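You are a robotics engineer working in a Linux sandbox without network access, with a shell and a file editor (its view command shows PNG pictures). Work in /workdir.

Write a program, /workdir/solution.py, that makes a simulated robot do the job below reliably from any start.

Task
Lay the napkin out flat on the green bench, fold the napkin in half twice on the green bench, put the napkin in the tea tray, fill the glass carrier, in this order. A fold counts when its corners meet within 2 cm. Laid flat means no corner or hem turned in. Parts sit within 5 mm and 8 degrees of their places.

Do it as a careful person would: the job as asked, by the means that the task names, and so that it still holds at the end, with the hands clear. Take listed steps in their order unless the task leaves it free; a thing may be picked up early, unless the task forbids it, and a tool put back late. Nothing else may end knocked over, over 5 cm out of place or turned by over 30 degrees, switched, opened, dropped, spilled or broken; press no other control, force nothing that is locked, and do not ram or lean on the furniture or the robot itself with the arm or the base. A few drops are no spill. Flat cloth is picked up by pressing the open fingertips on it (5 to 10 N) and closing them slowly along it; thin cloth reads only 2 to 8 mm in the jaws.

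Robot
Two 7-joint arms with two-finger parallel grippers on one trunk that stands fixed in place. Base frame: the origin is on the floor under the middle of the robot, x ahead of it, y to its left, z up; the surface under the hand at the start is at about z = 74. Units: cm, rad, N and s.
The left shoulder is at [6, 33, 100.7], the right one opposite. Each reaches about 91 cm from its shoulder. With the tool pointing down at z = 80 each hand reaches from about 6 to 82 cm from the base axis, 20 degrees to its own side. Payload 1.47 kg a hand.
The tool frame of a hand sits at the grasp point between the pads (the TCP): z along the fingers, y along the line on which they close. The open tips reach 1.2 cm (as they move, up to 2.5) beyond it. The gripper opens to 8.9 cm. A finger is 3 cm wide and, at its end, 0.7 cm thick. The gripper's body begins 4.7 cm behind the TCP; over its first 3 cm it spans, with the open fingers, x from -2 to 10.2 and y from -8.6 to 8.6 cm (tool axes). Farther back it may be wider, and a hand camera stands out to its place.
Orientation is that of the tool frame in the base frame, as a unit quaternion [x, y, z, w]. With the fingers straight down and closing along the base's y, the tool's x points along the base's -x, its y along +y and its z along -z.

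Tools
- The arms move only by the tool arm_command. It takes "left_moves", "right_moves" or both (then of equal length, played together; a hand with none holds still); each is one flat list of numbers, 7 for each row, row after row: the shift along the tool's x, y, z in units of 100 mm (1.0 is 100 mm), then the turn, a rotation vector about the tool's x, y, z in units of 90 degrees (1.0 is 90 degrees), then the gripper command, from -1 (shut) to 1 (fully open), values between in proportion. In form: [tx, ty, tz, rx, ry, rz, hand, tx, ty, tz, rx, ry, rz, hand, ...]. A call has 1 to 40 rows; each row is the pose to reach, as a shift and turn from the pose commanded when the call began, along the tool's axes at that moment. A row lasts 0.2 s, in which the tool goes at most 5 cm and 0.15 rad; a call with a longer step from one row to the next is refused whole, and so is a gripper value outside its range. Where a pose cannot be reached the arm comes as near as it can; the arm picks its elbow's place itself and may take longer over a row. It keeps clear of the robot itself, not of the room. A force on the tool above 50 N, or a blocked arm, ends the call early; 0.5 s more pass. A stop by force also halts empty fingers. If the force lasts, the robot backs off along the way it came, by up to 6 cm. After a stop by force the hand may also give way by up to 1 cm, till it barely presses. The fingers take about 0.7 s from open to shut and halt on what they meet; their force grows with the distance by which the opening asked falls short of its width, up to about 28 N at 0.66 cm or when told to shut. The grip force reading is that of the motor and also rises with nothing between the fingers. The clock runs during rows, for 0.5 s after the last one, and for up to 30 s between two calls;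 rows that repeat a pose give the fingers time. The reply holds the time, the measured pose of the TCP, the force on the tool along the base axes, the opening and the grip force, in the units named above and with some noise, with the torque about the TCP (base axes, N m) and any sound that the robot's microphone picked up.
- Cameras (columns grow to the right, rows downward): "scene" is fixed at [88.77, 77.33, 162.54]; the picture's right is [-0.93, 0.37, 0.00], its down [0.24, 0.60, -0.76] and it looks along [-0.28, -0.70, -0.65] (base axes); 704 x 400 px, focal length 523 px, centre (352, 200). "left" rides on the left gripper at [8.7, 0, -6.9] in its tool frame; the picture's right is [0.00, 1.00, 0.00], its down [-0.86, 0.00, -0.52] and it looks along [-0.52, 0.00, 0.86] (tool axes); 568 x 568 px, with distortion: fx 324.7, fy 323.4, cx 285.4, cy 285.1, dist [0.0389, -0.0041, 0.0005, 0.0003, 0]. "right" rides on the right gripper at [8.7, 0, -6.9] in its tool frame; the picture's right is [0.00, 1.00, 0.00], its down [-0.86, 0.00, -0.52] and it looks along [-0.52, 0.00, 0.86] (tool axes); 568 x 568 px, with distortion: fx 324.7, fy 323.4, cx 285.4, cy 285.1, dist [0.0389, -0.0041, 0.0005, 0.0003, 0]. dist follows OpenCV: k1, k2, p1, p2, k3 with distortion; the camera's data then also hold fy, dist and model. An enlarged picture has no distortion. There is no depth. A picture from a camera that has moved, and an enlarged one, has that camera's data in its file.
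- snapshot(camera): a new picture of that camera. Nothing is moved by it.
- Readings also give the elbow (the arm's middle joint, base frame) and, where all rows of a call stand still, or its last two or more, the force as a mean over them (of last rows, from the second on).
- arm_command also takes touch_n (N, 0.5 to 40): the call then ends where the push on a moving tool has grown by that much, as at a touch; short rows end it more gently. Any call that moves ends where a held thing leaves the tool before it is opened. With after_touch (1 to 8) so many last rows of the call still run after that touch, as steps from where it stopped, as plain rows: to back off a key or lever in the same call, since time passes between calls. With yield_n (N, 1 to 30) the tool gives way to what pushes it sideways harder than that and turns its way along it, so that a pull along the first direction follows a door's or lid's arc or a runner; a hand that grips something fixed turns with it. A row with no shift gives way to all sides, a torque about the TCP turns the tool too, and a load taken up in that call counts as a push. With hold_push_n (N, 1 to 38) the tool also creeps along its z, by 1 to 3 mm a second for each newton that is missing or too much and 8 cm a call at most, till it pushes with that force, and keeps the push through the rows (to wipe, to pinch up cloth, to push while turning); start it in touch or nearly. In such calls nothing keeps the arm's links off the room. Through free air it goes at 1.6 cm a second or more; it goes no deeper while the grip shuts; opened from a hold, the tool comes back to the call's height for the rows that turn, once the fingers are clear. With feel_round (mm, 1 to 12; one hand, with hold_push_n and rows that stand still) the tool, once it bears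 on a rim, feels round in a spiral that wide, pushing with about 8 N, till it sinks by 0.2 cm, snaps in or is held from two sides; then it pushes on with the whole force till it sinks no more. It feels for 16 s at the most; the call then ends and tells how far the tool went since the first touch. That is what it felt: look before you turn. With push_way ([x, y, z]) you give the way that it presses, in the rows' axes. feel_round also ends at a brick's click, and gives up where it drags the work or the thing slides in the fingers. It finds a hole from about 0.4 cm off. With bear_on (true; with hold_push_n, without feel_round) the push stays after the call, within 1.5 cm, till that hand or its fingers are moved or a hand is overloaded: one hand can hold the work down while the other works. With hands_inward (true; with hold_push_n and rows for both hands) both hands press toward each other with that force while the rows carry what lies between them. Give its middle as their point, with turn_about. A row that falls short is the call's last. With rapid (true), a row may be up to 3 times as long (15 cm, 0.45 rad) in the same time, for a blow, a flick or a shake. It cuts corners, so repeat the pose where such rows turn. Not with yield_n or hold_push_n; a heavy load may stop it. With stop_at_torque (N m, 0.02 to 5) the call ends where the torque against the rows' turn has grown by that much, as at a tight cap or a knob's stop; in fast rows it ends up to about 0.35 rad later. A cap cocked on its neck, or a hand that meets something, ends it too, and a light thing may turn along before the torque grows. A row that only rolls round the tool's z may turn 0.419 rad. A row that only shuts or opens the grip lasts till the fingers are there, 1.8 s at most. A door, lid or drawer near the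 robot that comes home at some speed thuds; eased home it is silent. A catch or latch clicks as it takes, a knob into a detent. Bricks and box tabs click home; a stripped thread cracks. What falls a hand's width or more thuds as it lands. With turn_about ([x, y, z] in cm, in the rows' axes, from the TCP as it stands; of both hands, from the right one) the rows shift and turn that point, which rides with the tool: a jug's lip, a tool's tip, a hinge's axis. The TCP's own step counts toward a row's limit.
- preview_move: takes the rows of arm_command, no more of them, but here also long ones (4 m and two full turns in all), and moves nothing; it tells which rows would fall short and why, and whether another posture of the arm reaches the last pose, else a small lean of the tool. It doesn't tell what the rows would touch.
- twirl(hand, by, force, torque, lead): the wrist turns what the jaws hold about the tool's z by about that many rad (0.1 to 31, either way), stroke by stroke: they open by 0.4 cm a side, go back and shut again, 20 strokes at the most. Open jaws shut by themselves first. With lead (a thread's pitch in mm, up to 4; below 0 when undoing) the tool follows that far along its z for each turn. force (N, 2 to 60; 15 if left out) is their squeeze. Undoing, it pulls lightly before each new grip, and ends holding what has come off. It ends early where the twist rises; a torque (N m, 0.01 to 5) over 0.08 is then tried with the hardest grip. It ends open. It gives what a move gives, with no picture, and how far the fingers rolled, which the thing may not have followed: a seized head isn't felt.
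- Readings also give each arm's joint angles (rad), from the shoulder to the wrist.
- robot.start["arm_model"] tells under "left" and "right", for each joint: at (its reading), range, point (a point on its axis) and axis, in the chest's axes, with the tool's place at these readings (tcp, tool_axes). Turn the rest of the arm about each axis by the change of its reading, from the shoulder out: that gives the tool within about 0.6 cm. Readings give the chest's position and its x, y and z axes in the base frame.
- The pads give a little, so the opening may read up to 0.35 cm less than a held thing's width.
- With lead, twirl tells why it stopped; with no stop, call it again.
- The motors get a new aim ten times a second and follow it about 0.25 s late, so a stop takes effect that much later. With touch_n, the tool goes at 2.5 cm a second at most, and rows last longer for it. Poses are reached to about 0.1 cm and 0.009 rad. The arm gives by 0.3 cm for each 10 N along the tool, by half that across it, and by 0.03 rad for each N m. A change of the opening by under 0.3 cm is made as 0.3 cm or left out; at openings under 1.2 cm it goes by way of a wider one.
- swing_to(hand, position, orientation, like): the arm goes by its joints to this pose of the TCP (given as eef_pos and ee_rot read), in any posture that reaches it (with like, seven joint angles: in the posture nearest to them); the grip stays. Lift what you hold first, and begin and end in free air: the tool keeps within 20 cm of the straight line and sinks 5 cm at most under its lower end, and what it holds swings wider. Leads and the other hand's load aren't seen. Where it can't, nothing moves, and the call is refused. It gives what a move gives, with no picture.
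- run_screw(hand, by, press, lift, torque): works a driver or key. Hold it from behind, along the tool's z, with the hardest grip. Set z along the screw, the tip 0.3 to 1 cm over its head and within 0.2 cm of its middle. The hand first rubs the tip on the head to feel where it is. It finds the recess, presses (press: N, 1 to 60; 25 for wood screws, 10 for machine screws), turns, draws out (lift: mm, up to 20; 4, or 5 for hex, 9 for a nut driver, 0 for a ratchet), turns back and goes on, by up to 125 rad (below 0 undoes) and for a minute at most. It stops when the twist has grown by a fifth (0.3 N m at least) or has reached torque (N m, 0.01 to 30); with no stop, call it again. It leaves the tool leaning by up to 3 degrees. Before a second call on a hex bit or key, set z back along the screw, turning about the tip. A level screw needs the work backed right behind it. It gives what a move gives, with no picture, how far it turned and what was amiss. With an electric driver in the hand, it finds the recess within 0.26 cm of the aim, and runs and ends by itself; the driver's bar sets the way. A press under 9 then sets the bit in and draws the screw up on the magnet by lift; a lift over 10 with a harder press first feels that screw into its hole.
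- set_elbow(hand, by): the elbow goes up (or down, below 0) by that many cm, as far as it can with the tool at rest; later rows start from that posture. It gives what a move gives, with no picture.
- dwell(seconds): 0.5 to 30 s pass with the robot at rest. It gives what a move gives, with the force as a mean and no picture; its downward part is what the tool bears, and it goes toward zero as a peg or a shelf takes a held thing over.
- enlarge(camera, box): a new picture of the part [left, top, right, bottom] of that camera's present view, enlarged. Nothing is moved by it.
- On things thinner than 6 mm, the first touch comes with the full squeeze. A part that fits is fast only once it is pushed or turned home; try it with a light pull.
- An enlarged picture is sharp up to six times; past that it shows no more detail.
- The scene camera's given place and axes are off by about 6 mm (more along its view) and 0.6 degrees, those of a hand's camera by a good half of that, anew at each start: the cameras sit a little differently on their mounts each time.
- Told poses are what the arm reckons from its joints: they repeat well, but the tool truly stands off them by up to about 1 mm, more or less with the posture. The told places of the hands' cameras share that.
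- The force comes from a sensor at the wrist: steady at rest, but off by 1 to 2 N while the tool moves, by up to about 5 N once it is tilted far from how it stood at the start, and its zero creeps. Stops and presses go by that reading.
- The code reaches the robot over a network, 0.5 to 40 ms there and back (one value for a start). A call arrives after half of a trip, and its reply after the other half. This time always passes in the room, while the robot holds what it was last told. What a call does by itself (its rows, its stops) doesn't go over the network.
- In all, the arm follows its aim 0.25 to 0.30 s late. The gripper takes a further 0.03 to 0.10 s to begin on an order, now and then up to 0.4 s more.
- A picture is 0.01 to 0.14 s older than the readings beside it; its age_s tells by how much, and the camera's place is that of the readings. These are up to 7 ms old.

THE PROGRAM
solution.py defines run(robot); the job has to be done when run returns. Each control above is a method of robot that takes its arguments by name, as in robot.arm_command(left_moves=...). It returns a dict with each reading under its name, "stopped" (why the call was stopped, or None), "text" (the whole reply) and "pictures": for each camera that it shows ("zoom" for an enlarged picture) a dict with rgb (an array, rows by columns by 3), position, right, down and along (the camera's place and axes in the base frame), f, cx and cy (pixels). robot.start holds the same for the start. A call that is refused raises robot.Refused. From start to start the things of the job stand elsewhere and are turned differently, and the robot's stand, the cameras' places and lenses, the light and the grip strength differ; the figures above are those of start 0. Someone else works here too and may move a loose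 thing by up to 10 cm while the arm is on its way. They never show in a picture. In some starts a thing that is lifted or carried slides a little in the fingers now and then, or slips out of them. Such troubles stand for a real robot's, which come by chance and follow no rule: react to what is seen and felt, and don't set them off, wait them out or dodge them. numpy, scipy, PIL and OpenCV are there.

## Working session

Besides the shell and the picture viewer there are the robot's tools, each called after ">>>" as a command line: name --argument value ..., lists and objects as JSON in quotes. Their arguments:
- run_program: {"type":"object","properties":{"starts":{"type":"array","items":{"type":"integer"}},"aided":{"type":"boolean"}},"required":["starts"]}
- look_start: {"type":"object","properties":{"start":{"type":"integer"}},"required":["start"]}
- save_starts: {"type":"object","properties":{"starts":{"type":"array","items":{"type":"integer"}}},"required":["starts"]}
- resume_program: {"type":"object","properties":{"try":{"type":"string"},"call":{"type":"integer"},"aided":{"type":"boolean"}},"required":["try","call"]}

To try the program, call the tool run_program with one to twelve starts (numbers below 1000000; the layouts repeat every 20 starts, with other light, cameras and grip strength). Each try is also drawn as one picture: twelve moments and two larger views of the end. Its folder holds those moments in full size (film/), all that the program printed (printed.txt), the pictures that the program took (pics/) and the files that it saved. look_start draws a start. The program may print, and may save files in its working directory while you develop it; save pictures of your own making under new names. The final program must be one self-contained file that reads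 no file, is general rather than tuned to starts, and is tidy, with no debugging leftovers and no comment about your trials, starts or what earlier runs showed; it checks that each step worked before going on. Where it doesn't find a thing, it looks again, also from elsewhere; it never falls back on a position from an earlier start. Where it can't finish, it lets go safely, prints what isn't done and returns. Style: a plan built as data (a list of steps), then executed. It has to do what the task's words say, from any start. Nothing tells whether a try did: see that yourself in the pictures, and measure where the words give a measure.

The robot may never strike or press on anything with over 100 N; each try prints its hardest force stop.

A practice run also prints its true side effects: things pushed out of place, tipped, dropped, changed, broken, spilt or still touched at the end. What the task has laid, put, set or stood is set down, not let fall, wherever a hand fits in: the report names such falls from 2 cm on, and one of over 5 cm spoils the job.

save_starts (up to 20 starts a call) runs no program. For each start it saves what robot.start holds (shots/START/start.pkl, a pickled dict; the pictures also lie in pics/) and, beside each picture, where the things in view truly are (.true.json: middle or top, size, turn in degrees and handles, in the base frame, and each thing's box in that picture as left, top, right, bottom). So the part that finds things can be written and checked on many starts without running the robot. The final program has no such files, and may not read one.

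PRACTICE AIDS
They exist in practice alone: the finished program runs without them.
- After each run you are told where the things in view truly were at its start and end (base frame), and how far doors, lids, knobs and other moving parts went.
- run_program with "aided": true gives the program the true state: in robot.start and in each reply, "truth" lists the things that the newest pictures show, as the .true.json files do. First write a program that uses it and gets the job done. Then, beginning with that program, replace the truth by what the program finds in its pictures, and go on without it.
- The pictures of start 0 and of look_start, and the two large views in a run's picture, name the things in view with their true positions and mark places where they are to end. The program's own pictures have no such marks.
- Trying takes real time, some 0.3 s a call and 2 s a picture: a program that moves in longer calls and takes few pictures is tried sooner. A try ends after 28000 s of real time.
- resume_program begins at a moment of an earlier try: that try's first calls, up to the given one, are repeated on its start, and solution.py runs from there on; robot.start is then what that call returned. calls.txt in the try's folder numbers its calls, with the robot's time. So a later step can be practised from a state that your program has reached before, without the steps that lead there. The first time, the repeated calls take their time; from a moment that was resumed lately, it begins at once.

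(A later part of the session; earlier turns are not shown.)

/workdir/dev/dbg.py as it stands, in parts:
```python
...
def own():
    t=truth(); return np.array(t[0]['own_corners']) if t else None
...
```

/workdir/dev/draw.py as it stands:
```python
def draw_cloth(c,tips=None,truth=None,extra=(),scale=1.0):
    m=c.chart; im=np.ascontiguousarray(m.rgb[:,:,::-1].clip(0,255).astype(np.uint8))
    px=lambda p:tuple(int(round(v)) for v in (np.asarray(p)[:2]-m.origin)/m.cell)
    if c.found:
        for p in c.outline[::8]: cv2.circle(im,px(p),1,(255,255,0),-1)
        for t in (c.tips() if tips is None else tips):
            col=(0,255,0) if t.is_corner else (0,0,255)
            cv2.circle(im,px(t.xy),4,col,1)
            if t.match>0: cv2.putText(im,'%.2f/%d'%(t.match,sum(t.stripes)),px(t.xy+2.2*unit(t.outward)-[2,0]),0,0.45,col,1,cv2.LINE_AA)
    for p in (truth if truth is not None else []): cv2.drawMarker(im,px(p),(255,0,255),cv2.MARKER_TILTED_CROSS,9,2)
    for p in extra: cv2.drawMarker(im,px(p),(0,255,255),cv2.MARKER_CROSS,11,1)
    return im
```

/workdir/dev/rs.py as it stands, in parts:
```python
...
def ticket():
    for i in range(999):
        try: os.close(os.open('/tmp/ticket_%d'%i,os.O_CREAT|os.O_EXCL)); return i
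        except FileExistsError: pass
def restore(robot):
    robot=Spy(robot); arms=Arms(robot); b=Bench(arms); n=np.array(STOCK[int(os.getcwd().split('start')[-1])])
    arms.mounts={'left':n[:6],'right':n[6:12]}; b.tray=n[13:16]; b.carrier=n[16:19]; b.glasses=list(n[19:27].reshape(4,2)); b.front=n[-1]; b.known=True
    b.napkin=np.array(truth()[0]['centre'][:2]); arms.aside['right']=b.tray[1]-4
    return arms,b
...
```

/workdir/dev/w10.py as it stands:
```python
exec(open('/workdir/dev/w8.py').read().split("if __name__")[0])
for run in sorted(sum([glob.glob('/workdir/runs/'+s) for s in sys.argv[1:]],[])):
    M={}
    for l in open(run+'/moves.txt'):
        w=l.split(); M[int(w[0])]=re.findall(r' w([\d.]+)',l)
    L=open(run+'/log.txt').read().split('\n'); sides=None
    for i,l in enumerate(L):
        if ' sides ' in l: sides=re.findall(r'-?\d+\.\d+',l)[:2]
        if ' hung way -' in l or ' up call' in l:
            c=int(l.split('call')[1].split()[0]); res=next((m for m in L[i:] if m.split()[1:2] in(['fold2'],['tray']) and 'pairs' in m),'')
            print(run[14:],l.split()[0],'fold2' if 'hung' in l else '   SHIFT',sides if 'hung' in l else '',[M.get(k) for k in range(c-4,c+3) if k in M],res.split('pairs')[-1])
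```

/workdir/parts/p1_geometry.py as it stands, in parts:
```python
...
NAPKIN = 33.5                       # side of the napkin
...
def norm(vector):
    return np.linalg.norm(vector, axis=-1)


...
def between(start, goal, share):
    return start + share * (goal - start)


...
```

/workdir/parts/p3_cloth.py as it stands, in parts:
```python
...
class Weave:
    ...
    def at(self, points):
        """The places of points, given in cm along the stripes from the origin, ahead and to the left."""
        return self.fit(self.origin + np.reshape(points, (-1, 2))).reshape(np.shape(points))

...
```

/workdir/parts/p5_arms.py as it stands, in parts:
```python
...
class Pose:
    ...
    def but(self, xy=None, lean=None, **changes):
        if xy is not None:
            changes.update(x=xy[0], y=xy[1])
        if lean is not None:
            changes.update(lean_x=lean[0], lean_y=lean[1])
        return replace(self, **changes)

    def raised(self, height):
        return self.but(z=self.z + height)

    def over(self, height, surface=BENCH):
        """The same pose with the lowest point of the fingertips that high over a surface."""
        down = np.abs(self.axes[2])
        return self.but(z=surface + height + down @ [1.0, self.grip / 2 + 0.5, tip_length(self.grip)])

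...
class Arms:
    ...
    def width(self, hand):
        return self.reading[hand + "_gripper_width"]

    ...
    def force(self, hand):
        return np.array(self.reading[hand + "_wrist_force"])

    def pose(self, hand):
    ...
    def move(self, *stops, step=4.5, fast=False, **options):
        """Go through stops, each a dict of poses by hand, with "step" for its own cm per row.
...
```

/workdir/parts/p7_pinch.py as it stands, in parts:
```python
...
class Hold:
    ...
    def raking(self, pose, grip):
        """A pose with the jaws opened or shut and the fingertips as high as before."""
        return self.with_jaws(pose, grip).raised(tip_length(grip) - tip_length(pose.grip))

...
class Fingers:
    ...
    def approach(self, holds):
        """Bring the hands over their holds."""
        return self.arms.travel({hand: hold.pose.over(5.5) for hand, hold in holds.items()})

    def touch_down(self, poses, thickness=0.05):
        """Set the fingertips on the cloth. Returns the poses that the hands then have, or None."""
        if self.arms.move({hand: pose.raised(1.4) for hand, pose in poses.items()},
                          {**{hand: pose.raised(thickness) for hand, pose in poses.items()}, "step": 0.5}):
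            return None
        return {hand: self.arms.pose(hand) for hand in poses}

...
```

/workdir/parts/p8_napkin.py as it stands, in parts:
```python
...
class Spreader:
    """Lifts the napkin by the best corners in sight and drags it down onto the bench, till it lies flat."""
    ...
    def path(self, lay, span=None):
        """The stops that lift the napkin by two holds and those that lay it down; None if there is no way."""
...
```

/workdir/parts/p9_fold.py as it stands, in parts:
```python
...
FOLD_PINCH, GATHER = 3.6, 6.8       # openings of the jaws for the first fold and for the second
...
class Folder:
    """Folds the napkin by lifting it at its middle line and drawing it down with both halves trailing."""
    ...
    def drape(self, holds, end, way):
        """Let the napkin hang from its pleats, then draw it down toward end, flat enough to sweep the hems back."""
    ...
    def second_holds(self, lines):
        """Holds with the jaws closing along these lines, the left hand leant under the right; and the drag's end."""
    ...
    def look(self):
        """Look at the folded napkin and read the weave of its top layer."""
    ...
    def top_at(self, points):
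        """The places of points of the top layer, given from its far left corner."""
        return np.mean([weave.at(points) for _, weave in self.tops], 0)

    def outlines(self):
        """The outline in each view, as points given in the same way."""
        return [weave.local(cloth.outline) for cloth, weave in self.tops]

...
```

```bash
cd /workdir; cat parts/pa_glasses*; cat dev/rs.py; cat dev/exp.py | head -120
```

```text
# ---------------------------------------------------------------- filling the carrier
GRIP_HEIGHT = GLASS_RIM - 0.6       # height of the TCP when it holds a standing glass
SEAT = 0.4                          # a glass stands this much higher in the carrier
CARRY = GRIP_HEIGHT + 18.0          # at this height the glass is clear of the carrier's handle


class Loader:
    """Stands the glasses in the rings of the carrier."""

    def __init__(self, arms, bench):
        self.arms, self.bench = arms, bench
        self.taken = None           # the hand that has a glass, and its pose where it took it

    def grip_pose(self, hand, xy, lean, opening, posts, liked):
        """The cheapest pose round a glass at xy, with its price; it is inf if there is none."""
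        best = (np.inf, None)
        for yaw in bearing(hand, xy) + np.arange(30, 331, 6):
            pose = Pose(*xy, GRIP_HEIGHT + abs(lean) / 18, yaw, *(lean * unit(yaw)), opening)
            if within_reach(hand, pose) and within_reach(hand, pose.but(z=pose.z + 6)):
                room = clearance(pose.but(z=pose.z + SEAT), posts)
                price = 3 * max(0.0, 1.2 - room) + abs(yaw - liked) / 200 + norm(xy - SHOULDER[hand][:2]) / 50
                if room > 0.15 and price < best[0]:
                    best = (price, pose)
        return best

    def choose(self):
        """The hand, glass and ring for the next move, and the poses at the glass and at the ring."""
        bench, rings = self.bench, ring_places(self.bench.carrier)
        if not bench.glasses:
            raise Moved("no glass was found standing on the bench")
        ring = max(set(range(4)) - bench.filled, key=lambda ring: rings[ring][0])
        for lean, hand in itertools.product((0, -6, 6, -12, 12, -18, 18, -24, 24), HANDS):
            price, place = self.grip_pose(hand, rings[ring], lean, 6.3, bench.posts(), 180)
            if place is not None:
                price, pick, glass = min(((*self.grip_pose(hand, glass, lean, 7.2, bench.posts(glass), place.yaw),
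                                           glass) for glass in bench.glasses), key=lambda entry: entry[0])
                if pick is not None:
                    return hand, glass, ring, pick, place
        raise Failure("no glass and ring are both in reach")

    def load_glass(self):
        hand, glass, ring, pick, place = self.choose()
        trace("glass", hand, glass, ring, pick.numbers, place.numbers)  # DBG
        self.take(hand, glass, pick)
        self.stand(hand, ring, place)

    def make_room(self):
        """Set aside the glasses that the swinging napkin could catch, and the carrier if it leaves no room."""
        bench = self.bench
        for _ in range(6):
            spot = (*bench.free_spot(), NAPKIN / 2)
            glass = min(bench.glasses, key=lambda glass: square_distance(glass, *spot), default=None)
            room = square_distance(ring_places(bench.carrier), *spot).min() - FLOOR_RADIUS
            trace("rooms", spot, room, [square_distance(g, *spot) - 3 for g in bench.glasses])  # DBG
            if glass is not None and square_distance(glass, *spot) < GLASS_RADIUS + 6.5:
                self.shift_glass(glass)
            elif room < 2.1:
                self.shift_carrier(min(8.0, 2 * (2.9 - room)))
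            else:
                return

    def shift_carrier(self, length):
        """Lift the carrier by its handle, set it down farther to the left and look where it stands."""
        arms, bench, carrier = self.arms, self.bench, self.bench.carrier
        glasses, rings = np.reshape(bench.glasses, (-1, 2)), ring_places(carrier)
        shift = max(length * unit(np.arange(30, 121, 10)), key=lambda shift: 0.3 * shift[1]
                    + min(8.5, norm(rings[:, None] + shift - glasses).min(initial=8.5)))
        pose = Pose(*carrier[:2], HANDLE_TOP - 0.3, 90 + wrap(carrier[2], 90), grip=6.0)
        if not arms.travel({"left": pose.raised(8)}) or self.lower("left", pose, 4) > 0.4:
            raise Moved("the hand did not get round the carrier's handle")
        pose = pose.but(grip=0.0)
        arms.move({"left": pose})
        trace("   handle", arms.width("left"), shift)  # DBG
        if arms.holds("left"):
            goal = pose.but(xy=pose.xy + shift)
            arms.move({"left": pose.raised(0.6)}, {"left": goal.raised(0.6)}, {"left": goal.raised(-0.1)},
                      step=0.5, touch_n=8)
        self.release("left")
        seen = find_carrier(bench.view("left", carrier[:2] + shift, 28, [150, 90]), carrier[:2] + shift, 20)
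        trace("   carrier", seen)  # DBG
        if seen is None:
            raise Moved("the carrier is not where it was set down")
        bench.note_carrier(seen)

    def shift_glass(self, glass):
        """Stand a glass on the nearest free place beyond the others."""
        arms, bench = self.arms, self.bench
        posts = bench.posts(glass)
        places = [place for shift in itertools.product(range(-12, 25, 2), range(12, 40, 2))
                  if (place := glass + shift)[0] > bench.front + 6 and 40 < norm(place - SHOULDER["left"][:2]) < 60
                  and (norm(posts[:, :2] - place) - posts[:, 2]).min() > 8]
        price, pose = self.grip_pose("left", glass, 0, 7.2, posts, 90)
        if pose is None or not places:
            raise Failure("a glass stands in the napkin's way")
        goal = pose.but(xy=min(places, key=lambda place: norm(place - glass)), z=pose.z - 0.5, grip=0.0)
        self.take("left", glass, pose)
        if not arms.travel({"left": self.over("left", goal)}) or self.lower("left", goal, 3) > 2.8:
            raise Failure("a glass could not be set aside")
        self.check_grip("left")
        self.release("left")
        bench.glasses.append(goal.xy)

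    def over(self, hand, pose):
        return leant_to_reach(hand, pose.but(z=CARRY))

    def lower(self, hand, pose, touch):
        """Go straight down to a pose till something is felt. Returns how far above it the hand stopped."""
        self.arms.move({hand: pose.but(z=pose.z + 6)}, {hand: pose}, step=1.0, touch_n=touch)
        return self.arms.pose(hand).z - pose.z

    def rise(self, hand):
        pose = self.arms.pose(hand)
        self.arms.move({hand: pose.but(z=max(pose.z, GRIP_HEIGHT + 6))}, {hand: self.over(hand, pose)}, step=2.5)

    def take(self, hand, glass, pose):
        """Look at a glass with the hand turned as it will grip it, so that the camera's errors cancel; lift it."""
        arms, bench = self.arms, self.bench
        seen = find_glasses(bench.view(hand, glass, 30, [pose.yaw, 180]), glass, 8)
        trace("   seen", seen)  # DBG
        if not any(norm(place - glass) < 1.2 for place in seen):
            raise Moved("a glass is no longer where it stood")
        pose = pose.but(xy=min(seen, key=lambda place: norm(place - glass)))
        if not arms.travel({hand: self.over(hand, pose)}) or self.lower(hand, pose, 4) > 0.4:
            raise Failure("the hand did not get round the glass")
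        arms.move({hand: pose.but(grip=0.0)})
        self.taken = hand, pose
        trace("   gripped", arms.width(hand), arms.pose(hand).z)  # DBG
        if not 4.7 < arms.width(hand) < 5.9:
            raise Failure("the glass was not gripped")
        bench.glasses = [other for other in bench.glasses if other is not glass]
        self.rise(hand)

    def check_grip(self, hand):
        trace("   carrying", self.arms.width(hand), self.arms.force(hand))  # DBG
        if self.arms.width(hand) < 4.5:
            raise Moved("a glass slipped from the fingers")

    def stand(self, hand, ring, pose):
        """Lower the glass into a ring till it stands on the carrier's floor, and let it go."""
        arms, bench = self.arms, self.bench
        self.check_grip(hand)
        carrier = find_carrier(bench.view(hand, bench.carrier[:2], 35, [pose.yaw, 180]), bench.carrier[:2], 20)
        trace("   carrier", carrier)  # DBG
        if carrier is None or not bench.note_carrier(carrier):
            raise Moved("the carrier is no longer where it stood")
        pose = pose.but(xy=ring_places(bench.carrier)[ring], z=pose.z + SEAT - 0.6, grip=0.0)
        if not arms.travel({hand: self.over(hand, pose)}):
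            raise Failure("the hand did not get over the carrier")
        short = self.lower(hand, pose, 3)
        trace("   lowered", short, arms.force(hand), arms.pose(hand).xy - pose.xy)  # DBG
        self.check_grip(hand)
        if short > 2.8:
            raise Failure("a glass did not go into its ring")
        self.release(hand)
        bench.filled.add(ring)

    def release(self, hand):
        self.arms.move({hand: self.arms.pose(hand).but(grip=6.3), "rows": 3})
        self.taken = None
        self.rise(hand)

    def give_up(self):
        """Stand a glass that is still held back where it came from."""
        if self.taken:
            hand, pose = self.taken
            if self.arms.holds(hand) and self.arms.pose(hand).z > pose.z + 0.5:
                self.rise(hand)
                pose = pose.but(z=pose.z - 0.5, grip=0.0)
                self.arms.travel({hand: self.over(hand, pose)})
                self.lower(hand, pose, 3)
            self.release(hand)


STOCK={178: [0.15, 0.01, 0.41, -0.33, -0.17, 0.44, -0.56, 0.43, -0.75, -0.56, -0.65, 0.46, 0.06, 52.84, -48.17, -10.61, 62.52, 12.01, -10.46, 46.44, 8.68, 38.6, 6.22, 39.14, 18.48, 49.96, 19.1, 29.46], 168: [-0.19, 0.22, 0.17, 0.12, 0.1, -0.18, -0.22, 0.15, -0.09, -0.07, 0.38, -0.54, 0.15, 40.53, -49.58, 1.59, 51.73, 6.22, -18.56, 26.87, 2.5, 36.37, 1.7, 26.88, 14.25, 38.2, 13.06, 19.26], 173: [-0.09, 0.14, 0.18, 0.2, -0.54, -0.01, 0.11, 0.08, 0.36, -0.15, 0.19, 0.28, 0.25, 43.0, -46.62, -8.62, 52.79, 16.4, -5.67, 43.24, 36.95, 46.57, 31.4, 19.73]}

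import os
def ticket():
    for i in range(999):
        try: os.close(os.open('/tmp/ticket_%d'%i,os.O_CREAT|os.O_EXCL)); return i
        except FileExistsError: pass
def restore(robot):
    robot=Spy(robot); arms=Arms(robot); b=Bench(arms); n=np.array(STOCK[int(os.getcwd().split('start')[-1])])
    arms.mounts={'left':n[:6],'right':n[6:12]}; b.tray=n[13:16]; b.carrier=n[16:19]; b.glasses=list(n[19:27].reshape(4,2)); b.front=n[-1]; b.known=True
    b.napkin=np.array(truth()[0]['centre'][:2]); arms.aside['right']=b.tray[1]-4
    return arms,b
def shot(arms,hand,tag):
    save(np.ascontiguousarray(arms.look(hand).picture['rgb'][...,::-1]),'s_'+tag)
def zoom(arms,tag,at,half=60):
    c=View(arms.robot.snapshot(camera='scene')['pictures']['scene']).pixels(at).astype(int)
    im=arms.robot.enlarge(camera='scene',box=[int(v) for v in (c[0]-half,c[1]-half,c[0]+half,c[1]+half)])['pictures']['zoom']['rgb']
    save(np.ascontiguousarray(im[...,::-1]),'s_'+tag)
import os,random
EXP=dict(until=1e9,alpha=0,beta=0,hems=2.1,ins=2.5,yaw1=0)
```

```bash
cd /workdir; python3 dev/w10.py '083*' | cut -c1-220 | head -60; grep -n "stock\|FAIL\|glass \|seen" runs/083_start167/printed.txt | cut -c1-420 | tail -22
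```

```text
083_start164 316 fold2 ['-17.01', '0.0'] [['1.82', '1.72'], ['1.72', '1.68'], ['0.23', '0.26'], ['0.23', '0.26'], ['0.26', '0.26'], ['3.07', '3.07']]  [0.65 0.85 1.67]
083_start164 350    SHIFT  [['8.88'], ['2.41'], ['1.72'], ['0.59'], ['0.56'], ['0.56'], ['0.59']]  [0.58 0.85 1.53]
083_start165 357 fold2 ['-16.90', '0.0'] [['1.7', '1.81'], ['1.63', '1.78'], ['0.3', '0.33'], ['0.22', '0.33'], ['0.37', '0.33'], ['3.03', '3.03']]  [1.21 1.45 4.1]
083_start165 694 fold2 ['-16.92', '-0.01'] [['1.85', '1.7'], ['1.78', '1.63'], ['0.3', '0.33'], ['0.3', '0.33'], ['0.37', '0.33'], ['3.0', '3.07']]  [0.79 0.85 2.14]
083_start165 726    SHIFT  [['8.88'], ['2.48'], ['1.52'], ['0.44'], ['0.44'], ['0.44'], ['0.44']]  [0.71 0.73 2.67]
083_start167 282 fold2 ['-17.08', '0.0'] [['1.8', '1.68'], ['1.77', '1.65'], ['0.23', '0.32'], ['0.23', '0.32'], ['0.29', '0.29'], ['2.84', '3.07']]  [0.45 0.63 2.15]
083_start167 316    SHIFT  [['8.87'], ['1.97'], ['1.48'], ['1.13'], ['1.13'], ['1.07'], ['1.07']]  [0.73 0.95 2.04]
083_start168 263 fold2 ['-16.93', '0.0'] [['1.72', '1.68'], ['1.68', '1.6'], ['0.27', '0.27'], ['0.27', '0.27'], ['0.27', '0.27'], ['3.13', '3.04']]  [0.49 1.29 1.8]
083_start168 296    SHIFT  [['8.88'], ['1.81'], ['1.68'], ['1.01'], ['1.01'], ['1.01'], ['1.01']]  [0.91 1.26 10.86]
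083_start168 324    SHIFT  [['8.88'], ['1.81'], ['1.68'], ['0.4'], ['0.4'], ['0.4'], ['0.4']]  [0.3 1.22 4.22]
083_start168 921 fold2 ['-15.92', '0.0'] [['1.85', '1.85'], ['1.81', '1.76'], ['0.32', '0.27'], ['0.32', '0.27'], ['0.36', '0.23'], ['3.13', '3.0']]  [1.4 1.96 4.58]
083_start168 953    SHIFT  [['8.88'], ['1.81'], ['1.76'], ['0.61'], ['0.57'], ['0.57'], ['0.57']]  [2.22 2.23 5.01]
083_start169 308 fold2 ['-17.01', '0.0'] [['1.76', '1.43'], ['1.72', '1.41'], ['0.29', '0.33'], ['0.29', '0.33'], ['0.33', '0.35'], ['3.08', '3.08']]  [0.36 1.53 1.98]
083_start169 346    SHIFT  [['8.89'], ['1.76'], ['1.65'], ['0.64'], ['0.44'], ['0.44'], ['0.44']]  [0.7 1.03 1.53]
083_start170 443 fold2 ['-16.91', '0.0'] [['1.68', '1.64'], ['1.6', '1.6'], ['0.27', '0.31'], ['0.27', '0.31'], ['0.27', '0.35'], ['3.12', '2.81']]  [1.16 1.28 5.42]
083_start170 674 fold2 ['-17.29', '0.0'] [['1.68', '1.79'], ['1.64', '1.72'], ['0.23', '0.23'], ['0.23', '0.23'], ['0.23', '0.23'], ['3.08', '2.85']]  [0.81 1.22 1.77]
083_start170 706    SHIFT  [['8.89'], ['1.72'], ['1.6'], ['1.21'], ['1.21'], ['1.21'], ['1.21']]  [1.31 1.62 10.72]
083_start170 739    SHIFT  [['8.93'], ['2.07'], ['1.79'], ['0.59'], ['0.51'], ['0.47'], ['0.51']]  [1.14 1.51 9.51]
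083_start171 520 fold2 ['-17.03', '-0.16'] [['1.68', '1.65'], ['1.65', '1.61'], ['0.28', '0.28'], ['0.28', '0.28'], ['0.28', '0.32'], ['2.87', '3.08']]  [1.55 1.84 3.03]
083_start171 551    SHIFT  [['8.89'], ['1.85'], ['1.75'], ['1.15'], ['1.15'], ['1.15'], ['1.12']]  [2.18 2.35 3.94]
083_start172 313 fold2 ['-16.92', '-0.05'] [['1.8', '1.8'], ['1.76', '1.73'], ['0.36', '0.29'], ['0.36', '0.29'], ['0.32', '0.29'], ['3.11', '2.84']]  [0.68 1.21 1.8]
083_start172 346    SHIFT  [['8.87'], ['1.8'], ['1.73'], ['0.65'], ['0.49'], ['0.49'], ['0.49']]  [0.86 1.65 2.44]
083_start172 375    SHIFT  [['8.87'], ['1.6'], ['1.57'], ['0.79'], ['0.76'], ['0.76'], ['0.76']]  [0.81 1.66 2.16]
083_start172 784 fold2 ['-16.56', '0.0'] [['1.76', '1.73'], ['1.76', '1.67'], ['0.29', '0.29'], ['0.29', '0.29'], ['0.29', '0.29'], ['2.95', '3.11']]  [0.6 2.03 3.91]
083_start172 817    SHIFT  [['8.87'], ['1.8'], ['1.76'], ['0.59'], ['0.4'], ['0.4'], ['0.4']]  [0.75 2.3 4.]
083_start173 415 fold2 ['-16.86', '0.0'] [['1.73', '1.57'], ['1.68', '1.57'], ['0.29', '0.29'], ['0.29', '0.29'], ['0.29', '0.29'], ['2.96', '3.07']]  [1.02 1.21 5.03]
083_start173 929 fold2 ['-15.67', '0.0'] [['1.47', '1.79'], ['1.41', '1.76'], ['0.4', '0.32'], ['0.4', '0.32'], ['0.45', '0.32'], ['3.04', '3.07']]  [3. 3.2 7.08]
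083_start173 961    SHIFT  [['8.88'], ['2.03'], ['1.68'], ['0.72'], ['0.45'], ['0.45'], ['0.45']]  [2.87 3.49 7.88]
083_start175 400 fold2 ['-16.86', '-0.00'] [['1.71', '1.77'], ['1.68', '1.68'], ['0.27', '0.27'], ['0.27', '0.27'], ['0.27', '0.27'], ['3.12', '3.0']]  [1.16 1.73 3.54]
083_start175 749 fold2 ['-18.13', '-0.03'] [['1.77', '1.68'], ['1.71', '1.65'], ['0.27', '0.24'], ['0.27', '0.24'], ['0.27', '0.24'], ['3.0', '3.0']]  [0.33 5.24 9.42]
083_start175 779    SHIFT  [['8.88'], ['1.83'], ['1.68'], ['0.84'], ['0.84'], ['0.84'], ['0.84']]  [1.53 4.15 10.72]
083_start178 265 fold2 ['-16.95', '0.0'] [['1.65', '1.68'], ['1.61', '1.61'], ['0.38', '0.28'], ['0.35', '0.28'], ['0.35', '0.28'], ['3.11', '2.83']]  [0.95 1.08 4.71]
083_start178 525 fold2 ['-16.89', '-0.10'] [['1.85', '1.65'], ['1.78', '1.65'], ['0.28', '0.28'], ['0.28', '0.28'], ['0.28', '0.28'], ['3.15', '3.04']]  [1.68 1.76 4.64]
083_start178 557    SHIFT  [['8.89'], ['1.89'], ['1.75'], ['0.45'], ['0.45'], ['0.45'], ['0.45']]  [1.71 2. 5.44]
083_start179 659 fold2 ['-16.65', '0.0'] [['1.6', '1.6'], ['1.6', '1.56'], ['0.27', '0.27'], ['0.27', '0.27'], ['0.27', '0.27'], ['3.09', '3.09']]  [0.71 1.3 2.84]
083_start179 695    SHIFT  [['8.84'], ['1.87'], ['1.77'], ['1.12'], ['1.05'], ['1.05'], ['1.05']]  [0.61 2.06 10.23]
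083_start179 725    SHIFT  [['8.87'], ['1.87'], ['1.8'], ['0.48'], ['0.48'], ['0.48'], ['0.48']]  [1.79 1.8 5.58]
6:368 s, stand glass 1 in the carrier: done
7:384 s, stand glass 2 in the carrier: a glass slipped from the fingers, once more
8:495 s, stand glass 2 in the carrier: done
9:523 s, stand glass 3 in the carrier: done
10:523 s, stand glass 4 in the carrier: no glass was found standing on the bench, once more
11:597 s, stand glass 4 in the carrier: no glass was found standing on the bench, once more
12:687 s, stand glass 4 in the carrier: no glass was found standing on the bench, once more
13:Not done: put the napkin in the tray (2.2 cm off); stand glass 4 in the carrier (no glass was found standing on the bench)
```

```bash
cd /workdir; python3 dev/w8.py '083*' | cut -c1-230 | head -50; cat dev/build.py; grep -n "def find_glasses" -A42 parts/p4_things.py
```

```text
fold 1
083_164 222 None None [0.86 -0.59] [2.89 0.46] [[0.17, 0.2], [0.2, 0.2]] [ 0.6  0.4] [ 0.4  0.1] 0.59 
083_165 302 None None [0.74 -0.52] [2.89 0.46] [[0.18, 0.18]] [ 0.7  0.2] [-0.1 -0.1] 0.66 
083_165 605 None None [-1.07 -1.05] [0.46 0.46] [[0.0, 0.18], [0.18, 0.22]] [ 0.9  0.5] [-0.1  0.2] 0.58 763 FAIL a glass slipped from the fingers
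083_167 175 None None [0.91 -0.48] [2.89 0.46] [[0.17, 0.2], [0.2, 0.2]] [ 0.5 -0.1] [ 0.3  0.2] 0.54 381 FAIL a glass slipped from the fingers
083_168 204 None None [0.9 -0.53] [2.89 0.46] [[0.21, 0.21]] [ 0.3  0.1] [ 0.3 -0.2] 0.4 313 FAIL the napkin hangs over the trays rim
083_168 864 None None [0.9 -0.53] [2.89 0.46] [[0.21, 0.21]] [-0.9 -1.3] [ 0.7 -2.5] 1.13 
083_169 252 None None [0.93 -0.57] [2.89 0.46] [[0.2, 0.2]] [ 0.4  0.1] [ 0.1 -0.1] 0.43 
083_170 329 None None [0.71 -0.51] [2.89 0.46] [[0.16, 0.2]] None None None 366 FAIL the napkin does not lie smooth
083_170 389 None None [0.73 -0.5] [2.89 0.46] [[0.2, 0.2]] [ 1.1  0.2] [ 0.1 -0.2] 0.79 
083_170 619 None None [-0.42 -0.68] [0.46 0.46] [[0.2, 0.2]] [-0.1  0.5] [-0.1  0.7] 1.03 723 FAIL the napkin hangs over the trays rim
083_171 474 None None [0.38 -0.77] [2.89 0.46] [[0.21, 0.21]] [-0.0  0.2] [-0.8  0.3] 0.18 670 FAIL the glass was not gripped
083_172 256 None None [0.64 -0.41] [2.89 0.46] [[0.2, 0.2]] [ 0.6  0.2] [-0.1 -0.2] 0.51 
083_172 700 None None [0.64 -0.41] [2.89 0.46] [[0.2, 0.2]] [-0.2  0.6] [-0.6 -0.0] 0.3 945 FAIL the glass was not gripped
083_173 209 None None [0.79 -0.46] [2.89 0.46] [[0.16, 0.19], [0.16, 0.19]] None None None 277 FAIL the napkin does not lie smooth
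083_173 304 None None [0.83 -0.5] [2.89 0.46] [[0.16, 0.19]] None None None 336 FAIL the napkin does not lie smooth
083_173 360 None None [0.76 -0.4] [2.89 0.46] [[0.19, 0.19]] [ 0.5 -0.2] [ 0.4 -0.3] 0.37 
083_173 701 None None [0.76 -0.4] [2.89 0.46] [[0.16, 0.19], [0.0, 0.19]] None None None 760 FAIL the napkin does not lie smooth
083_173 850 None None [0.76 -0.4] [2.89 0.46] [[0.16, 0.19], [0.19, 0.24]] [ 2.4  2.4] [-0.8 -0.3] 0.41 1053 FAIL the hand did not get round the glass
083_175 183 None None [0.51 -0.4] [2.89 0.46] [[0.15, 0.0], [0.21, 0.21]] [ 2.3 -0.3] [ 0.4 -1.0] 1.78 
083_175 320 None None [0.73 -0.43] [2.89 0.46] [[0.15, 0.21], [0.21, 0.21]] [ 1.3  0.4] [ 0.3 -0.2] 1.1 
083_175 656 None None [0.73 -0.43] [2.89 0.46] [[0.0, 0.24], [0.21, 0.24]] [-0.3 -0.4] [-3.1  2.2] 2.89 
083_178 177 None None [0.85 -0.5] [2.89 0.46] [[0.21, 0.21]] [ 0.7 -0.1] [ 0.0 -0.3] 0.56 
083_178 474 None None [0.43 -0.62] [2.89 0.46] [[0.21, 0.21]] [-0.4  0.9] [-0.2  0.2] 0.57 
083_179 568 None None [0.78 0.64] [2.89 2.89] [[0.17, 0.2], [0.2, 0.2]] [ 0.7  1.8] [ 1.7  1.3] 1.72 713 FAIL the napkin hangs over the trays rim
083_179 863 None None [0.78 0.64] [2.89 2.89] [[0.2, 0.2]] [ 0.6  2.1] [-1.6  5.9] 2.18 965 FAIL the fingers got no even hold on the folded napkin
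fold 2
083_164 222 None None None L [ 0.6  0.4] R [ 0.4  0.1] [[0.23, 0.26]] hung [ 1.2  0.6] [ 1.2  0.1] [ 0.6 -0.3] | [ 0.7  0.6] [-0.1  0.4] [ 0.0 -0.9] 1.67 2.1 | [ 0.9  1.2] [-0.2  1.1] [ 0.1  0.6] 1.53 1.63
083_165 302 None None None L [ 0.7  0.2] R [-0.1 -0.1] [[0.3, 0.33]] hung [ 1.1 -0.1] [-1.4 -0.2] [-0.7 -0.5] | [ 1.2  0.1] [-2.8 -0.7] [-1.0 -1.0] 4.10 4.43
083_165 605 None None None L [ 0.9  0.5] R [-0.1  0.2] [[0.3, 0.33]] hung [ 1.7  0.3] [ 0.3  0.1] [ 0.7 -0.1] | [ 1.3  0.4] [-0.8 -0.0] [-0.2 -0.7] 2.14 2.28 | [ 2.1 -0.9] [-0.5 -0.3] [ 0.1 -0.7] 2.67 3.38
083_167 175 None None None L [ 0.5 -0.1] R [ 0.3  0.2] [[0.23, 0.32]] hung [ 0.6  0.2] [ 0.4 -0.0] [-0.7 -0.3] | [ 0.4  0.0] [-0.6 -0.0] [ 0.2 -2.0] 2.15 1.81 | [ 0.2  1.1] [-0.7  1.4] [-0.3 -0.6] 2.04 2.19
083_168 204 None None None L [ 0.3  0.1] R [ 0.3 -0.2] [[0.27, 0.27]] hung [ 0.9  0.2] [-0.3  0.5] [-0.2 -0.5] | [ 0.4  0.2] [-1.3  0.8] [-0.9 -0.9] 1.80 2.02 | [ 1.6  8.6] [  1.1  10.7] [ 1.5  9.5] 10.86 None
083_168 864 None None None L [-0.9 -1.3] R [ 0.7 -2.5] [[0.32, 0.27]] hung [-2.7  1.1] [-2.0  0.8] [-2.0 -1.6] | [-2.3  0.7] [-1.2 -0.4] [-1.0 -3.6] 4.58 2.62 | [-3.1  2.1] [-2.1  0.2] [-2.2 -2.8] 5.01 4.71
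083_169 252 None None None L [ 0.4  0.1] R [ 0.1 -0.1] [[0.29, 0.33]] hung [ 0.8 -0.0] [-0.7  0.2] [-0.8 -0.4] | [ 0.3  0.2] [-1.5  0.5] [-1.2 -1.0] 1.98 1.78 | [ 0.9 -0.5] [-0.6 -0.3] [-0.1 -1.5] 1.53 1.4
083_170 389 None None None L [ 1.1  0.2] R [ 0.1 -0.2] [[0.27, 0.31]] hung [ 1.1  0.4] [-1.8  1.7] [-0.6  0.5] | [ 1.2  0.4] [-4.1 -0.8] [-1.0 -0.3] 5.42 3.97
083_170 619 None None None L [-0.1  0.5] R [-0.1  0.7] [[0.23, 0.23]] hung [ 0.6  1.3] [-0.4  0.8] [-0.1  0.7] | [-0.1  1.0] [-1.6  0.6] [-0.7  0.1] 1.77 2.67 | [-0.1  1.1] [-1.7  0.8] [-4.8  9.5] 10.72 None
083_171 474 None None None L [-0.0  0.2] R [-0.8  0.3] [[0.28, 0.28]] hung [-0.7  2.0] [-1.0  0.8] [ 1.2  0.5] | [-0.6  1.2] [-2.0  0.6] [ 0.3 -0.4] 3.03 2.27 | [ 0.3  1.8] [-1.9  0.7] [ 2.0  0.2] 3.94 2.73
083_172 256 None None None L [ 0.6  0.2] R [-0.1 -0.2] [[0.36, 0.29]] hung [ 1.1  0.4] [-0.2  0.5] [ 0.1 -0.0] | [ 0.7  0.9] [-1.1  1.0] [-0.6 -0.1] 1.80 2.13 | [ 2.4  0.3] [ 0.8 -0.1] [ 1.7 -1.6] 2.44 6.48
083_172 700 None None None L [-0.2  0.6] R [-0.6 -0.0] [[0.52, 0.29], [0.29, 0.29]] hung [-1.2  2.0] [-0.5  2.2] [ 2.4  0.2] | [-1.4  1.9] [-1.6  1.5] [ 1.6 -0.6] 3.91 3.77 | [-1.0  2.0] [-1.4  1.8] [ 2.0 -0.3] 4.00 3.54
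083_173 360 None None None L [ 0.5 -0.2] R [ 0.4 -0.3] [[0.29, 0.29]] hung [ 1.1  0.1] [-2.2  1.9] [-0.4 -0.4] | [ 1.0 -0.2] [-4.0  0.2] [-1.1 -0.5] 5.03 4.73
083_173 850 None None None L [ 2.4  2.4] R [-0.8 -0.3] [[0.4, 0.32]] hung [ 2.5  2.7] [ 1.7  4.8] [ 4.9  1.8] | [ 1.9  2.5] [ 0.2  5.0] [ 4.9 -0.3] 7.08 5.1 | [ 2.5  2.4] [ 1.2  4.9] [ 5.2 -1.8] 7.88 6.96
083_175 320 None None None L [ 1.3  0.4] R [ 0.3 -0.2] [[0.27, 0.27]] hung [ 0.8  1.6] [-0.9  1.8] [-0.2 -0.1] | [ 0.6  1.6] [-2.5  0.0] [-0.7 -0.9] 3.54 3.5
083_175 656 None None None L [-0.3 -0.4] R [-3.1  2.2] [[0.27, 0.24]] hung [-0.1  0.3] [-7.5  4.4] [-1.4  5.3] | [-0.3  0.1] [-7.9  5.2] [-1.3  5.2] 9.42 5.19 | [ 0.4 -1.5] [-4.4  8.1] [ 0.8  4.1] 10.72 7.6
083_178 177 None None None L [ 0.7 -0.1] R [ 0.0 -0.3] [[1.05, 0.28], [0.38, 0.28]] hung [ 0.9  0.2] [-1.9  2.0] [ 0.3  0.3] | [ 0.8  0.1] [-3.9  0.5] [-0.9  0.0] 4.71 4.47
083_178 474 None None None L [-0.4  0.9] R [-0.2  0.2] [[0.28, 0.28]] hung [-1.1  1.4] [-3.3  1.6] [-0.6 -0.2] | [-0.7  1.5] [-4.4  1.4] [-1.5 -0.6] 4.64 3.78 | [ 0.0  2.0] [-4.0  3.6] [-1.4  1.3] 5.44 32.45
083_179 568 None None None L [ 0.7  1.8] R [ 1.7  1.3] [[0.27, 0.27]] hung [ 0.6  2.0] [ 0.5  0.9] [-0.5  0.2] | [ 0.6  1.7] [ 0.1  0.5] [-1.2 -0.5] 2.84 2.69 | [ 1.0  1.7] [-0.7 10.0] [-1.3 10.1] 10.23 None
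import sys,glob,re
# build.py final | build.py dev [extra.py]
src=''.join(open(f).read() for f in sorted(glob.glob('/workdir/parts/p*.py')))
if sys.argv[1]=='final':
    src='\n'.join(l for l in src.split('\n') if not l.endswith('# DBG')).rstrip()+'\n'
else:
    src+=open('/workdir/dev/draw.py').read()+open('/workdir/dev/dbg.py').read()+''.join(open(f).read() for f in sys.argv[2:])
compile(src,'s','exec'); open('/workdir/solution.py','w').write(src); print(len(src.split('\n')),'lines')
49:def find_glasses(view, near, half=25.0):
50-    """The places of the glasses that stand on the bench, the clearest first."""
51-    chart = Map(view, near, half, GLASS_RIM)
52-    pale = chart.blur(chart.pale, 0.1)
53-    solid = ((chart.blur(pale, 0.15) > 0.082) | (chart.blur(chart.blue, 0.15) > 0.15)
54-             | (chart.light < -0.9) | ~chart.seen)
55-    clear = chart.distance(solid) > 0.35
56-    radius = norm(np.stack(np.mgrid[-34:35, -34:35], -1)) * chart.cell - GLASS_RADIUS
57-    inside, outside = ((np.abs(radius - side) < 0.2).astype(np.float32) for side in (-0.25, 0.25))
58-    response = cv2.filter2D(np.clip(pale, -0.03, 0.05), -1,
59-                            inside / inside.sum() - outside / outside.sum())
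60-    peaks = (response == ndimage.maximum_filter(response, 21)) & (response > 0.005)
61-    shifts = np.stack(np.mgrid[-6:7, -6:7], -1).reshape(-1, 2)
62-    found = []
63-    for centre in chart.grid[peaks & (chart.blur(solid, 1.3) < 0.4)]:
64-        ways = unit(np.arange(0, 360, 5))
65-        ways = ways[chart.sample(clear, centre + (GLASS_RADIUS + 0.3) * ways) > 0.5]
66-        if len(ways) < 36:
67-            continue
68-        for step in (0.07, 0.015):      # the mouth is paler than the bench round it
69-            centres = centre + step * shifts
70-            inner, outer = (chart.sample(pale, centres[:, None] + (GLASS_RADIUS + side) * ways)
71-                            for side in (-0.15, 0.15))
72-            contrast = np.tanh((inner - outer) / 0.03).mean(1)
73-            centre = centres[contrast.argmax()]
74-        if contrast.max() > 0.38:
75-            found.append((contrast.max(), centre))
76-        find_glasses.scores.append((contrast.max(), centre))  # DBG
77-    glasses = []
78-    for _, centre in sorted(found, key=lambda entry: -entry[0]):
79-        if all(norm(centre - other) > 1.8 * GLASS_RADIUS for other in glasses):
80-            glasses.append(centre)
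81-    return glasses
82-find_glasses.scores = []  # DBG
83-
84-
85-def ring_places(carrier):
86-    return carrier[:2] + RING_OFFSET * unit(carrier[2] + np.array([45.0, 135.0, 225.0, 315.0]))
87-
88-
89-def find_carrier(view, near, half=25.0):
90-    """The carrier's pose (x, y, turn), or None."""
91-    def steel_in(chart, least):
```

```bash
cd /workdir; cat > dev/x28.py <<'E'
import pickle
BASE=dict(lead=0.1,hems=2.1,G=6.8,to=1.8,push=9,h=0.4,alpha=0,fold=2.9,yr=0)
VARS=eval(open('/workdir/dev/vars.txt').read())
def gather(fi,holds,V):
    arms=fi.arms; down=fi.touch_down({h:k.pose for h,k in holds.items()},0.25)
    arms.move(*({h:holds[h].raking(p,between(p.grip,V['to'],share)) for h,p in down.items()} for share in (0,0,0,0.15,0.3,0.45,0.6,0.8,1,1)),hold_push_n=V['push'])
    arms.move({h:arms.pose(h).raised(0.1+V['h']+0.03*arms.force(h)[2]) for h in holds})
    arms.move({h:arms.pose(h).but(grip=0.0).over(V['h']) for h in holds})
    return [arms.width(h) for h in holds]
def rel(o):
    E=own()[o]; return ' '.join('(%.1f %.1f %.1f)'%tuple(e) for e in (E-E[0])[1:])
def run(robot):
    k=ticket(); V={**BASE,**VARS[k]}
    arms,b=restore(robot); S=Spreader(arms,b); F=Folder(arms,b,S); b.glasses=[np.array([40.,30.])]; b.shows_stray=lambda v:False
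    o=[3,0,1,2]; F.folds=1; F.ahead=0.0; F.margins=np.array([2.89,0.46])
    if not os.path.exists('/tmp/c178.pk'):
        F.look()
        outline=np.vstack(F.outlines()); beside=outline[np.abs(outline[:,1]+NAPKIN/2)<4,0]
        fold,hems=np.median(beside[beside<-8]),min(0.0,np.median(beside[beside>-8]))
        P=np.array([(a,s) for a in np.arange(-17,1.1,1.5) for s in np.arange(-22,-11,1.5)])
        pickle.dump((fold,hems,P,F.top_at(P),F.ahead,b.napkin),open('/tmp/c178.pk','wb'))
    fold,hems,P,Q,F.ahead,b.napkin=pickle.load(open('/tmp/c178.pk','rb')); at=RBFInterpolator(P,Q)
    lines={"left":(fold+V['fold'],V.get('leadl',0.1)+0.2,0),"right":(hems-V['hems'],V['lead'],V['yr'])}
    lines={h:at([(a+np.tan(np.radians(V['alpha']+y))*s,l-NAPKIN/2+s) for s in (-3.4,0,3.4)]) for h,(a,l,y) in lines.items()}
    global GATHER; GATHER=V['G']
    holds,end=F.second_holds(lines); F.fingers.approach(holds); W=gather(F.fingers,holds,V)
    out=[]; global trace_gaps
    def trace_gaps(tag):
        out.append(rel(o))
    F.lay_over=lambda *a:None; F.look=lambda:None
    F.drape(holds,end,F.ahead-90); E=own()
    open('/workdir/dev/res.txt','a').write(f"{k} {VARS[k]} {W} hung {out[0]} landed {out[1]} gap {norm(E[:,None]-E).max():.2f}\n")
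E
echo '[dict(lead=-0.3),dict(lead=0.5),dict(hems=2.8),dict(hems=1.5),dict(G=7.8),dict(push=14),dict(to=1.1,h=0.2),dict(alpha=2),{}]' > dev/vars.txt; rm -f /tmp/ticket_* /tmp/c178.pk; python3 dev/build.py dev dev/exp.py dev/rs.py dev/x28.py
```

```text
2355 lines
```

>>> resume_program --try "083_start178" --call 112 --aided true

```text
start 178: the program ran to its end; ended at 248 s after 14 calls; force stops 0; side effects: napkin is still touched; picture: runs/085_start178/film.png
truly, at the start (base frame, cm): napkin middle [52.0, -15.0, 76.1], its own corners [[53.4, -13.5, 74.1], [42.5, -20.2, 74.6], [46.4, -12.5, 75.2], [53.2, -17.6, 78.9]], 17% lying open; green bench top [69.8, -14.8, 74.0], turned -90.0 degrees; tea tray top [52.8, -47.9, 74.4], turned -101.0 degrees; glass carrier middle [62.5, 12.2, 80.7], turned -101.0 degrees; chai glass middle [38.7, 6.3, 78.0], turned -82.0 degrees; chai glass middle [39.3, 18.6, 78.0], turned -105.0 degrees; chai glass middle [46.6, 8.8, 78.0], turned -81.0 degrees; chai glass middle [50.1, 19.2, 78.0], turned -84.0 degrees; tea tray middle [52.8, -47.9, 75.1], turned -101.0 degrees
truly, at the end (base frame, cm): napkin middle [41.7, -16.5, 74.6], its own corners [[50.0, -7.9, 74.2], [44.8, -7.9, 74.1], [47.7, -8.5, 74.1], [49.4, -8.0, 74.7]], 23% lying open; green bench top [69.8, -14.8, 74.0], turned -90.0 degrees; tea tray top [52.8, -47.9, 74.4], turned -101.0 degrees; glass carrier middle [62.5, 12.2, 80.7], turned -101.0 degrees; chai glass middle [46.7, 30.3, 78.0], turned -83.0 degrees; chai glass middle [39.3, 18.6, 78.0], turned -105.0 degrees; chai glass middle [58.4, 28.8, 78.0], turned -82.0 degrees; chai glass middle [50.1, 19.2, 78.0], turned -84.0 degrees; tea tray middle [52.8,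 -47.9, 75.1], turned -101.0 degrees
```

>>> resume_program --try "083_start178" --call 112 --aided true

```text
start 178: the program ran to its end; ended at 243 s after 9 calls; force stops 0; side effects: napkin is still touched; picture: runs/086_start178/film.png
truly, at the start (base frame, cm): napkin middle [52.0, -15.0, 76.1], its own corners [[53.4, -13.5, 74.1], [42.5, -20.2, 74.6], [46.4, -12.5, 75.2], [53.2, -17.6, 78.9]], 17% lying open; green bench top [69.8, -14.8, 74.0], turned -90.0 degrees; tea tray top [52.8, -47.9, 74.4], turned -101.0 degrees; glass carrier middle [62.5, 12.2, 80.7], turned -101.0 degrees; chai glass middle [38.7, 6.3, 78.0], turned -82.0 degrees; chai glass middle [39.3, 18.6, 78.0], turned -105.0 degrees; chai glass middle [46.6, 8.8, 78.0], turned -81.0 degrees; chai glass middle [50.1, 19.2, 78.0], turned -84.0 degrees; tea tray middle [52.8, -47.9, 75.1], turned -101.0 degrees
truly, at the end (base frame, cm): napkin middle [42.4, -15.3, 74.5], its own corners [[51.5, -7.4, 74.2], [46.7, -7.2, 74.1], [49.7, -7.8, 74.1], [51.0, -7.4, 74.8]], 26% lying open; green bench top [69.8, -14.8, 74.0], turned -90.0 degrees; tea tray top [52.8, -47.9, 74.4], turned -101.0 degrees; glass carrier middle [62.5, 12.2, 80.7], turned -101.0 degrees; chai glass middle [46.7, 30.3, 78.0], turned -83.0 degrees; chai glass middle [39.3, 18.6, 78.0], turned -105.0 degrees; chai glass middle [58.4, 28.8, 78.0], turned -82.0 degrees; chai glass middle [50.1, 19.2, 78.0], turned -84.0 degrees; tea tray middle [52.8, -47.9, 75.1], turned -101.0 degrees
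```

>>> resume_program --try "083_start178" --call 112 --aided true

```text
start 178: the program ran to its end; ended at 245 s after 9 calls; force stops 0; side effects: napkin is still touched; picture: runs/087_start178/film.png
truly, at the start (base frame, cm): napkin middle [52.0, -15.0, 76.1], its own corners [[53.4, -13.5, 74.1], [42.5, -20.2, 74.6], [46.4, -12.5, 75.2], [53.2, -17.6, 78.9]], 17% lying open; green bench top [69.8, -14.8, 74.0], turned -90.0 degrees; tea tray top [52.8, -47.9, 74.4], turned -101.0 degrees; glass carrier middle [62.5, 12.2, 80.7], turned -101.0 degrees; chai glass middle [38.7, 6.3, 78.0], turned -82.0 degrees; chai glass middle [39.3, 18.6, 78.0], turned -105.0 degrees; chai glass middle [46.6, 8.8, 78.0], turned -81.0 degrees; chai glass middle [50.1, 19.2, 78.0], turned -84.0 degrees; tea tray middle [52.8, -47.9, 75.1], turned -101.0 degrees
truly, at the end (base frame, cm): napkin middle [41.9, -16.1, 74.5], its own corners [[51.2, -7.6, 74.2], [45.1, -7.8, 74.1], [48.7, -9.3, 74.1], [50.4, -7.7, 74.7]], 26% lying open; green bench top [69.8, -14.8, 74.0], turned -90.0 degrees; tea tray top [52.8, -47.9, 74.4], turned -101.0 degrees; glass carrier middle [62.5, 12.2, 80.7], turned -101.0 degrees; chai glass middle [46.7, 30.3, 78.0], turned -83.0 degrees; chai glass middle [39.3, 18.6, 78.0], turned -105.0 degrees; chai glass middle [58.4, 28.8, 78.0], turned -82.0 degrees; chai glass middle [50.1, 19.2, 78.0], turned -84.0 degrees; tea tray middle [52.8, -47.9, 75.1], turned -101.0 degrees
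```

>>> resume_program --try "083_start178" --call 112 --aided true

```text
start 178: the program ran to its end; ended at 243 s after 9 calls; force stops 0; side effects: napkin is still touched; picture: runs/088_start178/film.png
truly, at the start (base frame, cm): napkin middle [52.0, -15.0, 76.1], its own corners [[53.4, -13.5, 74.1], [42.5, -20.2, 74.6], [46.4, -12.5, 75.2], [53.2, -17.6, 78.9]], 17% lying open; green bench top [69.8, -14.8, 74.0], turned -90.0 degrees; tea tray top [52.8, -47.9, 74.4], turned -101.0 degrees; glass carrier middle [62.5, 12.2, 80.7], turned -101.0 degrees; chai glass middle [38.7, 6.3, 78.0], turned -82.0 degrees; chai glass middle [39.3, 18.6, 78.0], turned -105.0 degrees; chai glass middle [46.6, 8.8, 78.0], turned -81.0 degrees; chai glass middle [50.1, 19.2, 78.0], turned -84.0 degrees; tea tray middle [52.8, -47.9, 75.1], turned -101.0 degrees
truly, at the end (base frame, cm): napkin middle [42.1, -15.7, 74.5], its own corners [[51.4, -7.8, 74.2], [45.1, -8.4, 74.1], [50.1, -8.6, 74.1], [50.5, -7.9, 74.8]], 26% lying open; green bench top [69.8, -14.8, 74.0], turned -90.0 degrees; tea tray top [52.8, -47.9, 74.4], turned -101.0 degrees; glass carrier middle [62.5, 12.2, 80.7], turned -101.0 degrees; chai glass middle [46.7, 30.3, 78.0], turned -83.0 degrees; chai glass middle [39.3, 18.6, 78.0], turned -105.0 degrees; chai glass middle [58.4, 28.8, 78.0], turned -82.0 degrees; chai glass middle [50.1, 19.2, 78.0], turned -84.0 degrees; tea tray middle [52.8, -47.9, 75.1], turned -101.0 degrees
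```

```bash
cd /workdir; cat dev/res.txt
```

```text
0 {} [[1.12, 0.35], [1.12, 0.35], [0.8, 0.35], [0.91, 0.35]] hung (1.5 -0.8 -0.4) (-1.7 -3.7 -1.2) (-1.4 -3.7 -0.7) landed (0.8 0.4 -0.4) (-3.1 0.7 -0.5) (-2.4 -0.3 -0.5) gap 3.91
0 {'lead': -0.3} [0.28, 0.28] hung (0.9 -1.2 -0.5) (-1.4 -5.4 -2.5) (0.4 -5.3 -0.7) landed (0.6 0.1 -0.5) (-4.6 0.1 -0.6) (-1.7 -0.5 -0.6) gap 5.20
1 {'lead': 0.5} [0.28, 0.28] hung (0.8 -1.0 -0.4) (-2.7 -3.6 -2.5) (-0.7 -3.6 -0.6) landed (0.5 0.0 -0.6) (-4.3 0.2 -0.7) (-1.3 -0.4 -0.7) gap 4.81
2 {'hems': 2.8} [0.28, 0.28] hung (1.1 -2.0 -0.3) (-2.7 -3.8 -2.2) (-1.1 -3.7 -0.1) landed (0.8 0.1 -0.5) (-5.3 -0.1 -0.6) (-1.7 -1.6 -0.6) gap 6.10
3 {'hems': 1.5} [0.84, 0.28] hung (1.3 -1.9 -0.2) (-2.7 -3.6 -2.4) (-0.1 -3.6 -0.5) landed (0.9 0.1 -0.6) (-5.4 -0.5 -0.7) (-0.4 -0.7 -0.7) gap 6.33
```

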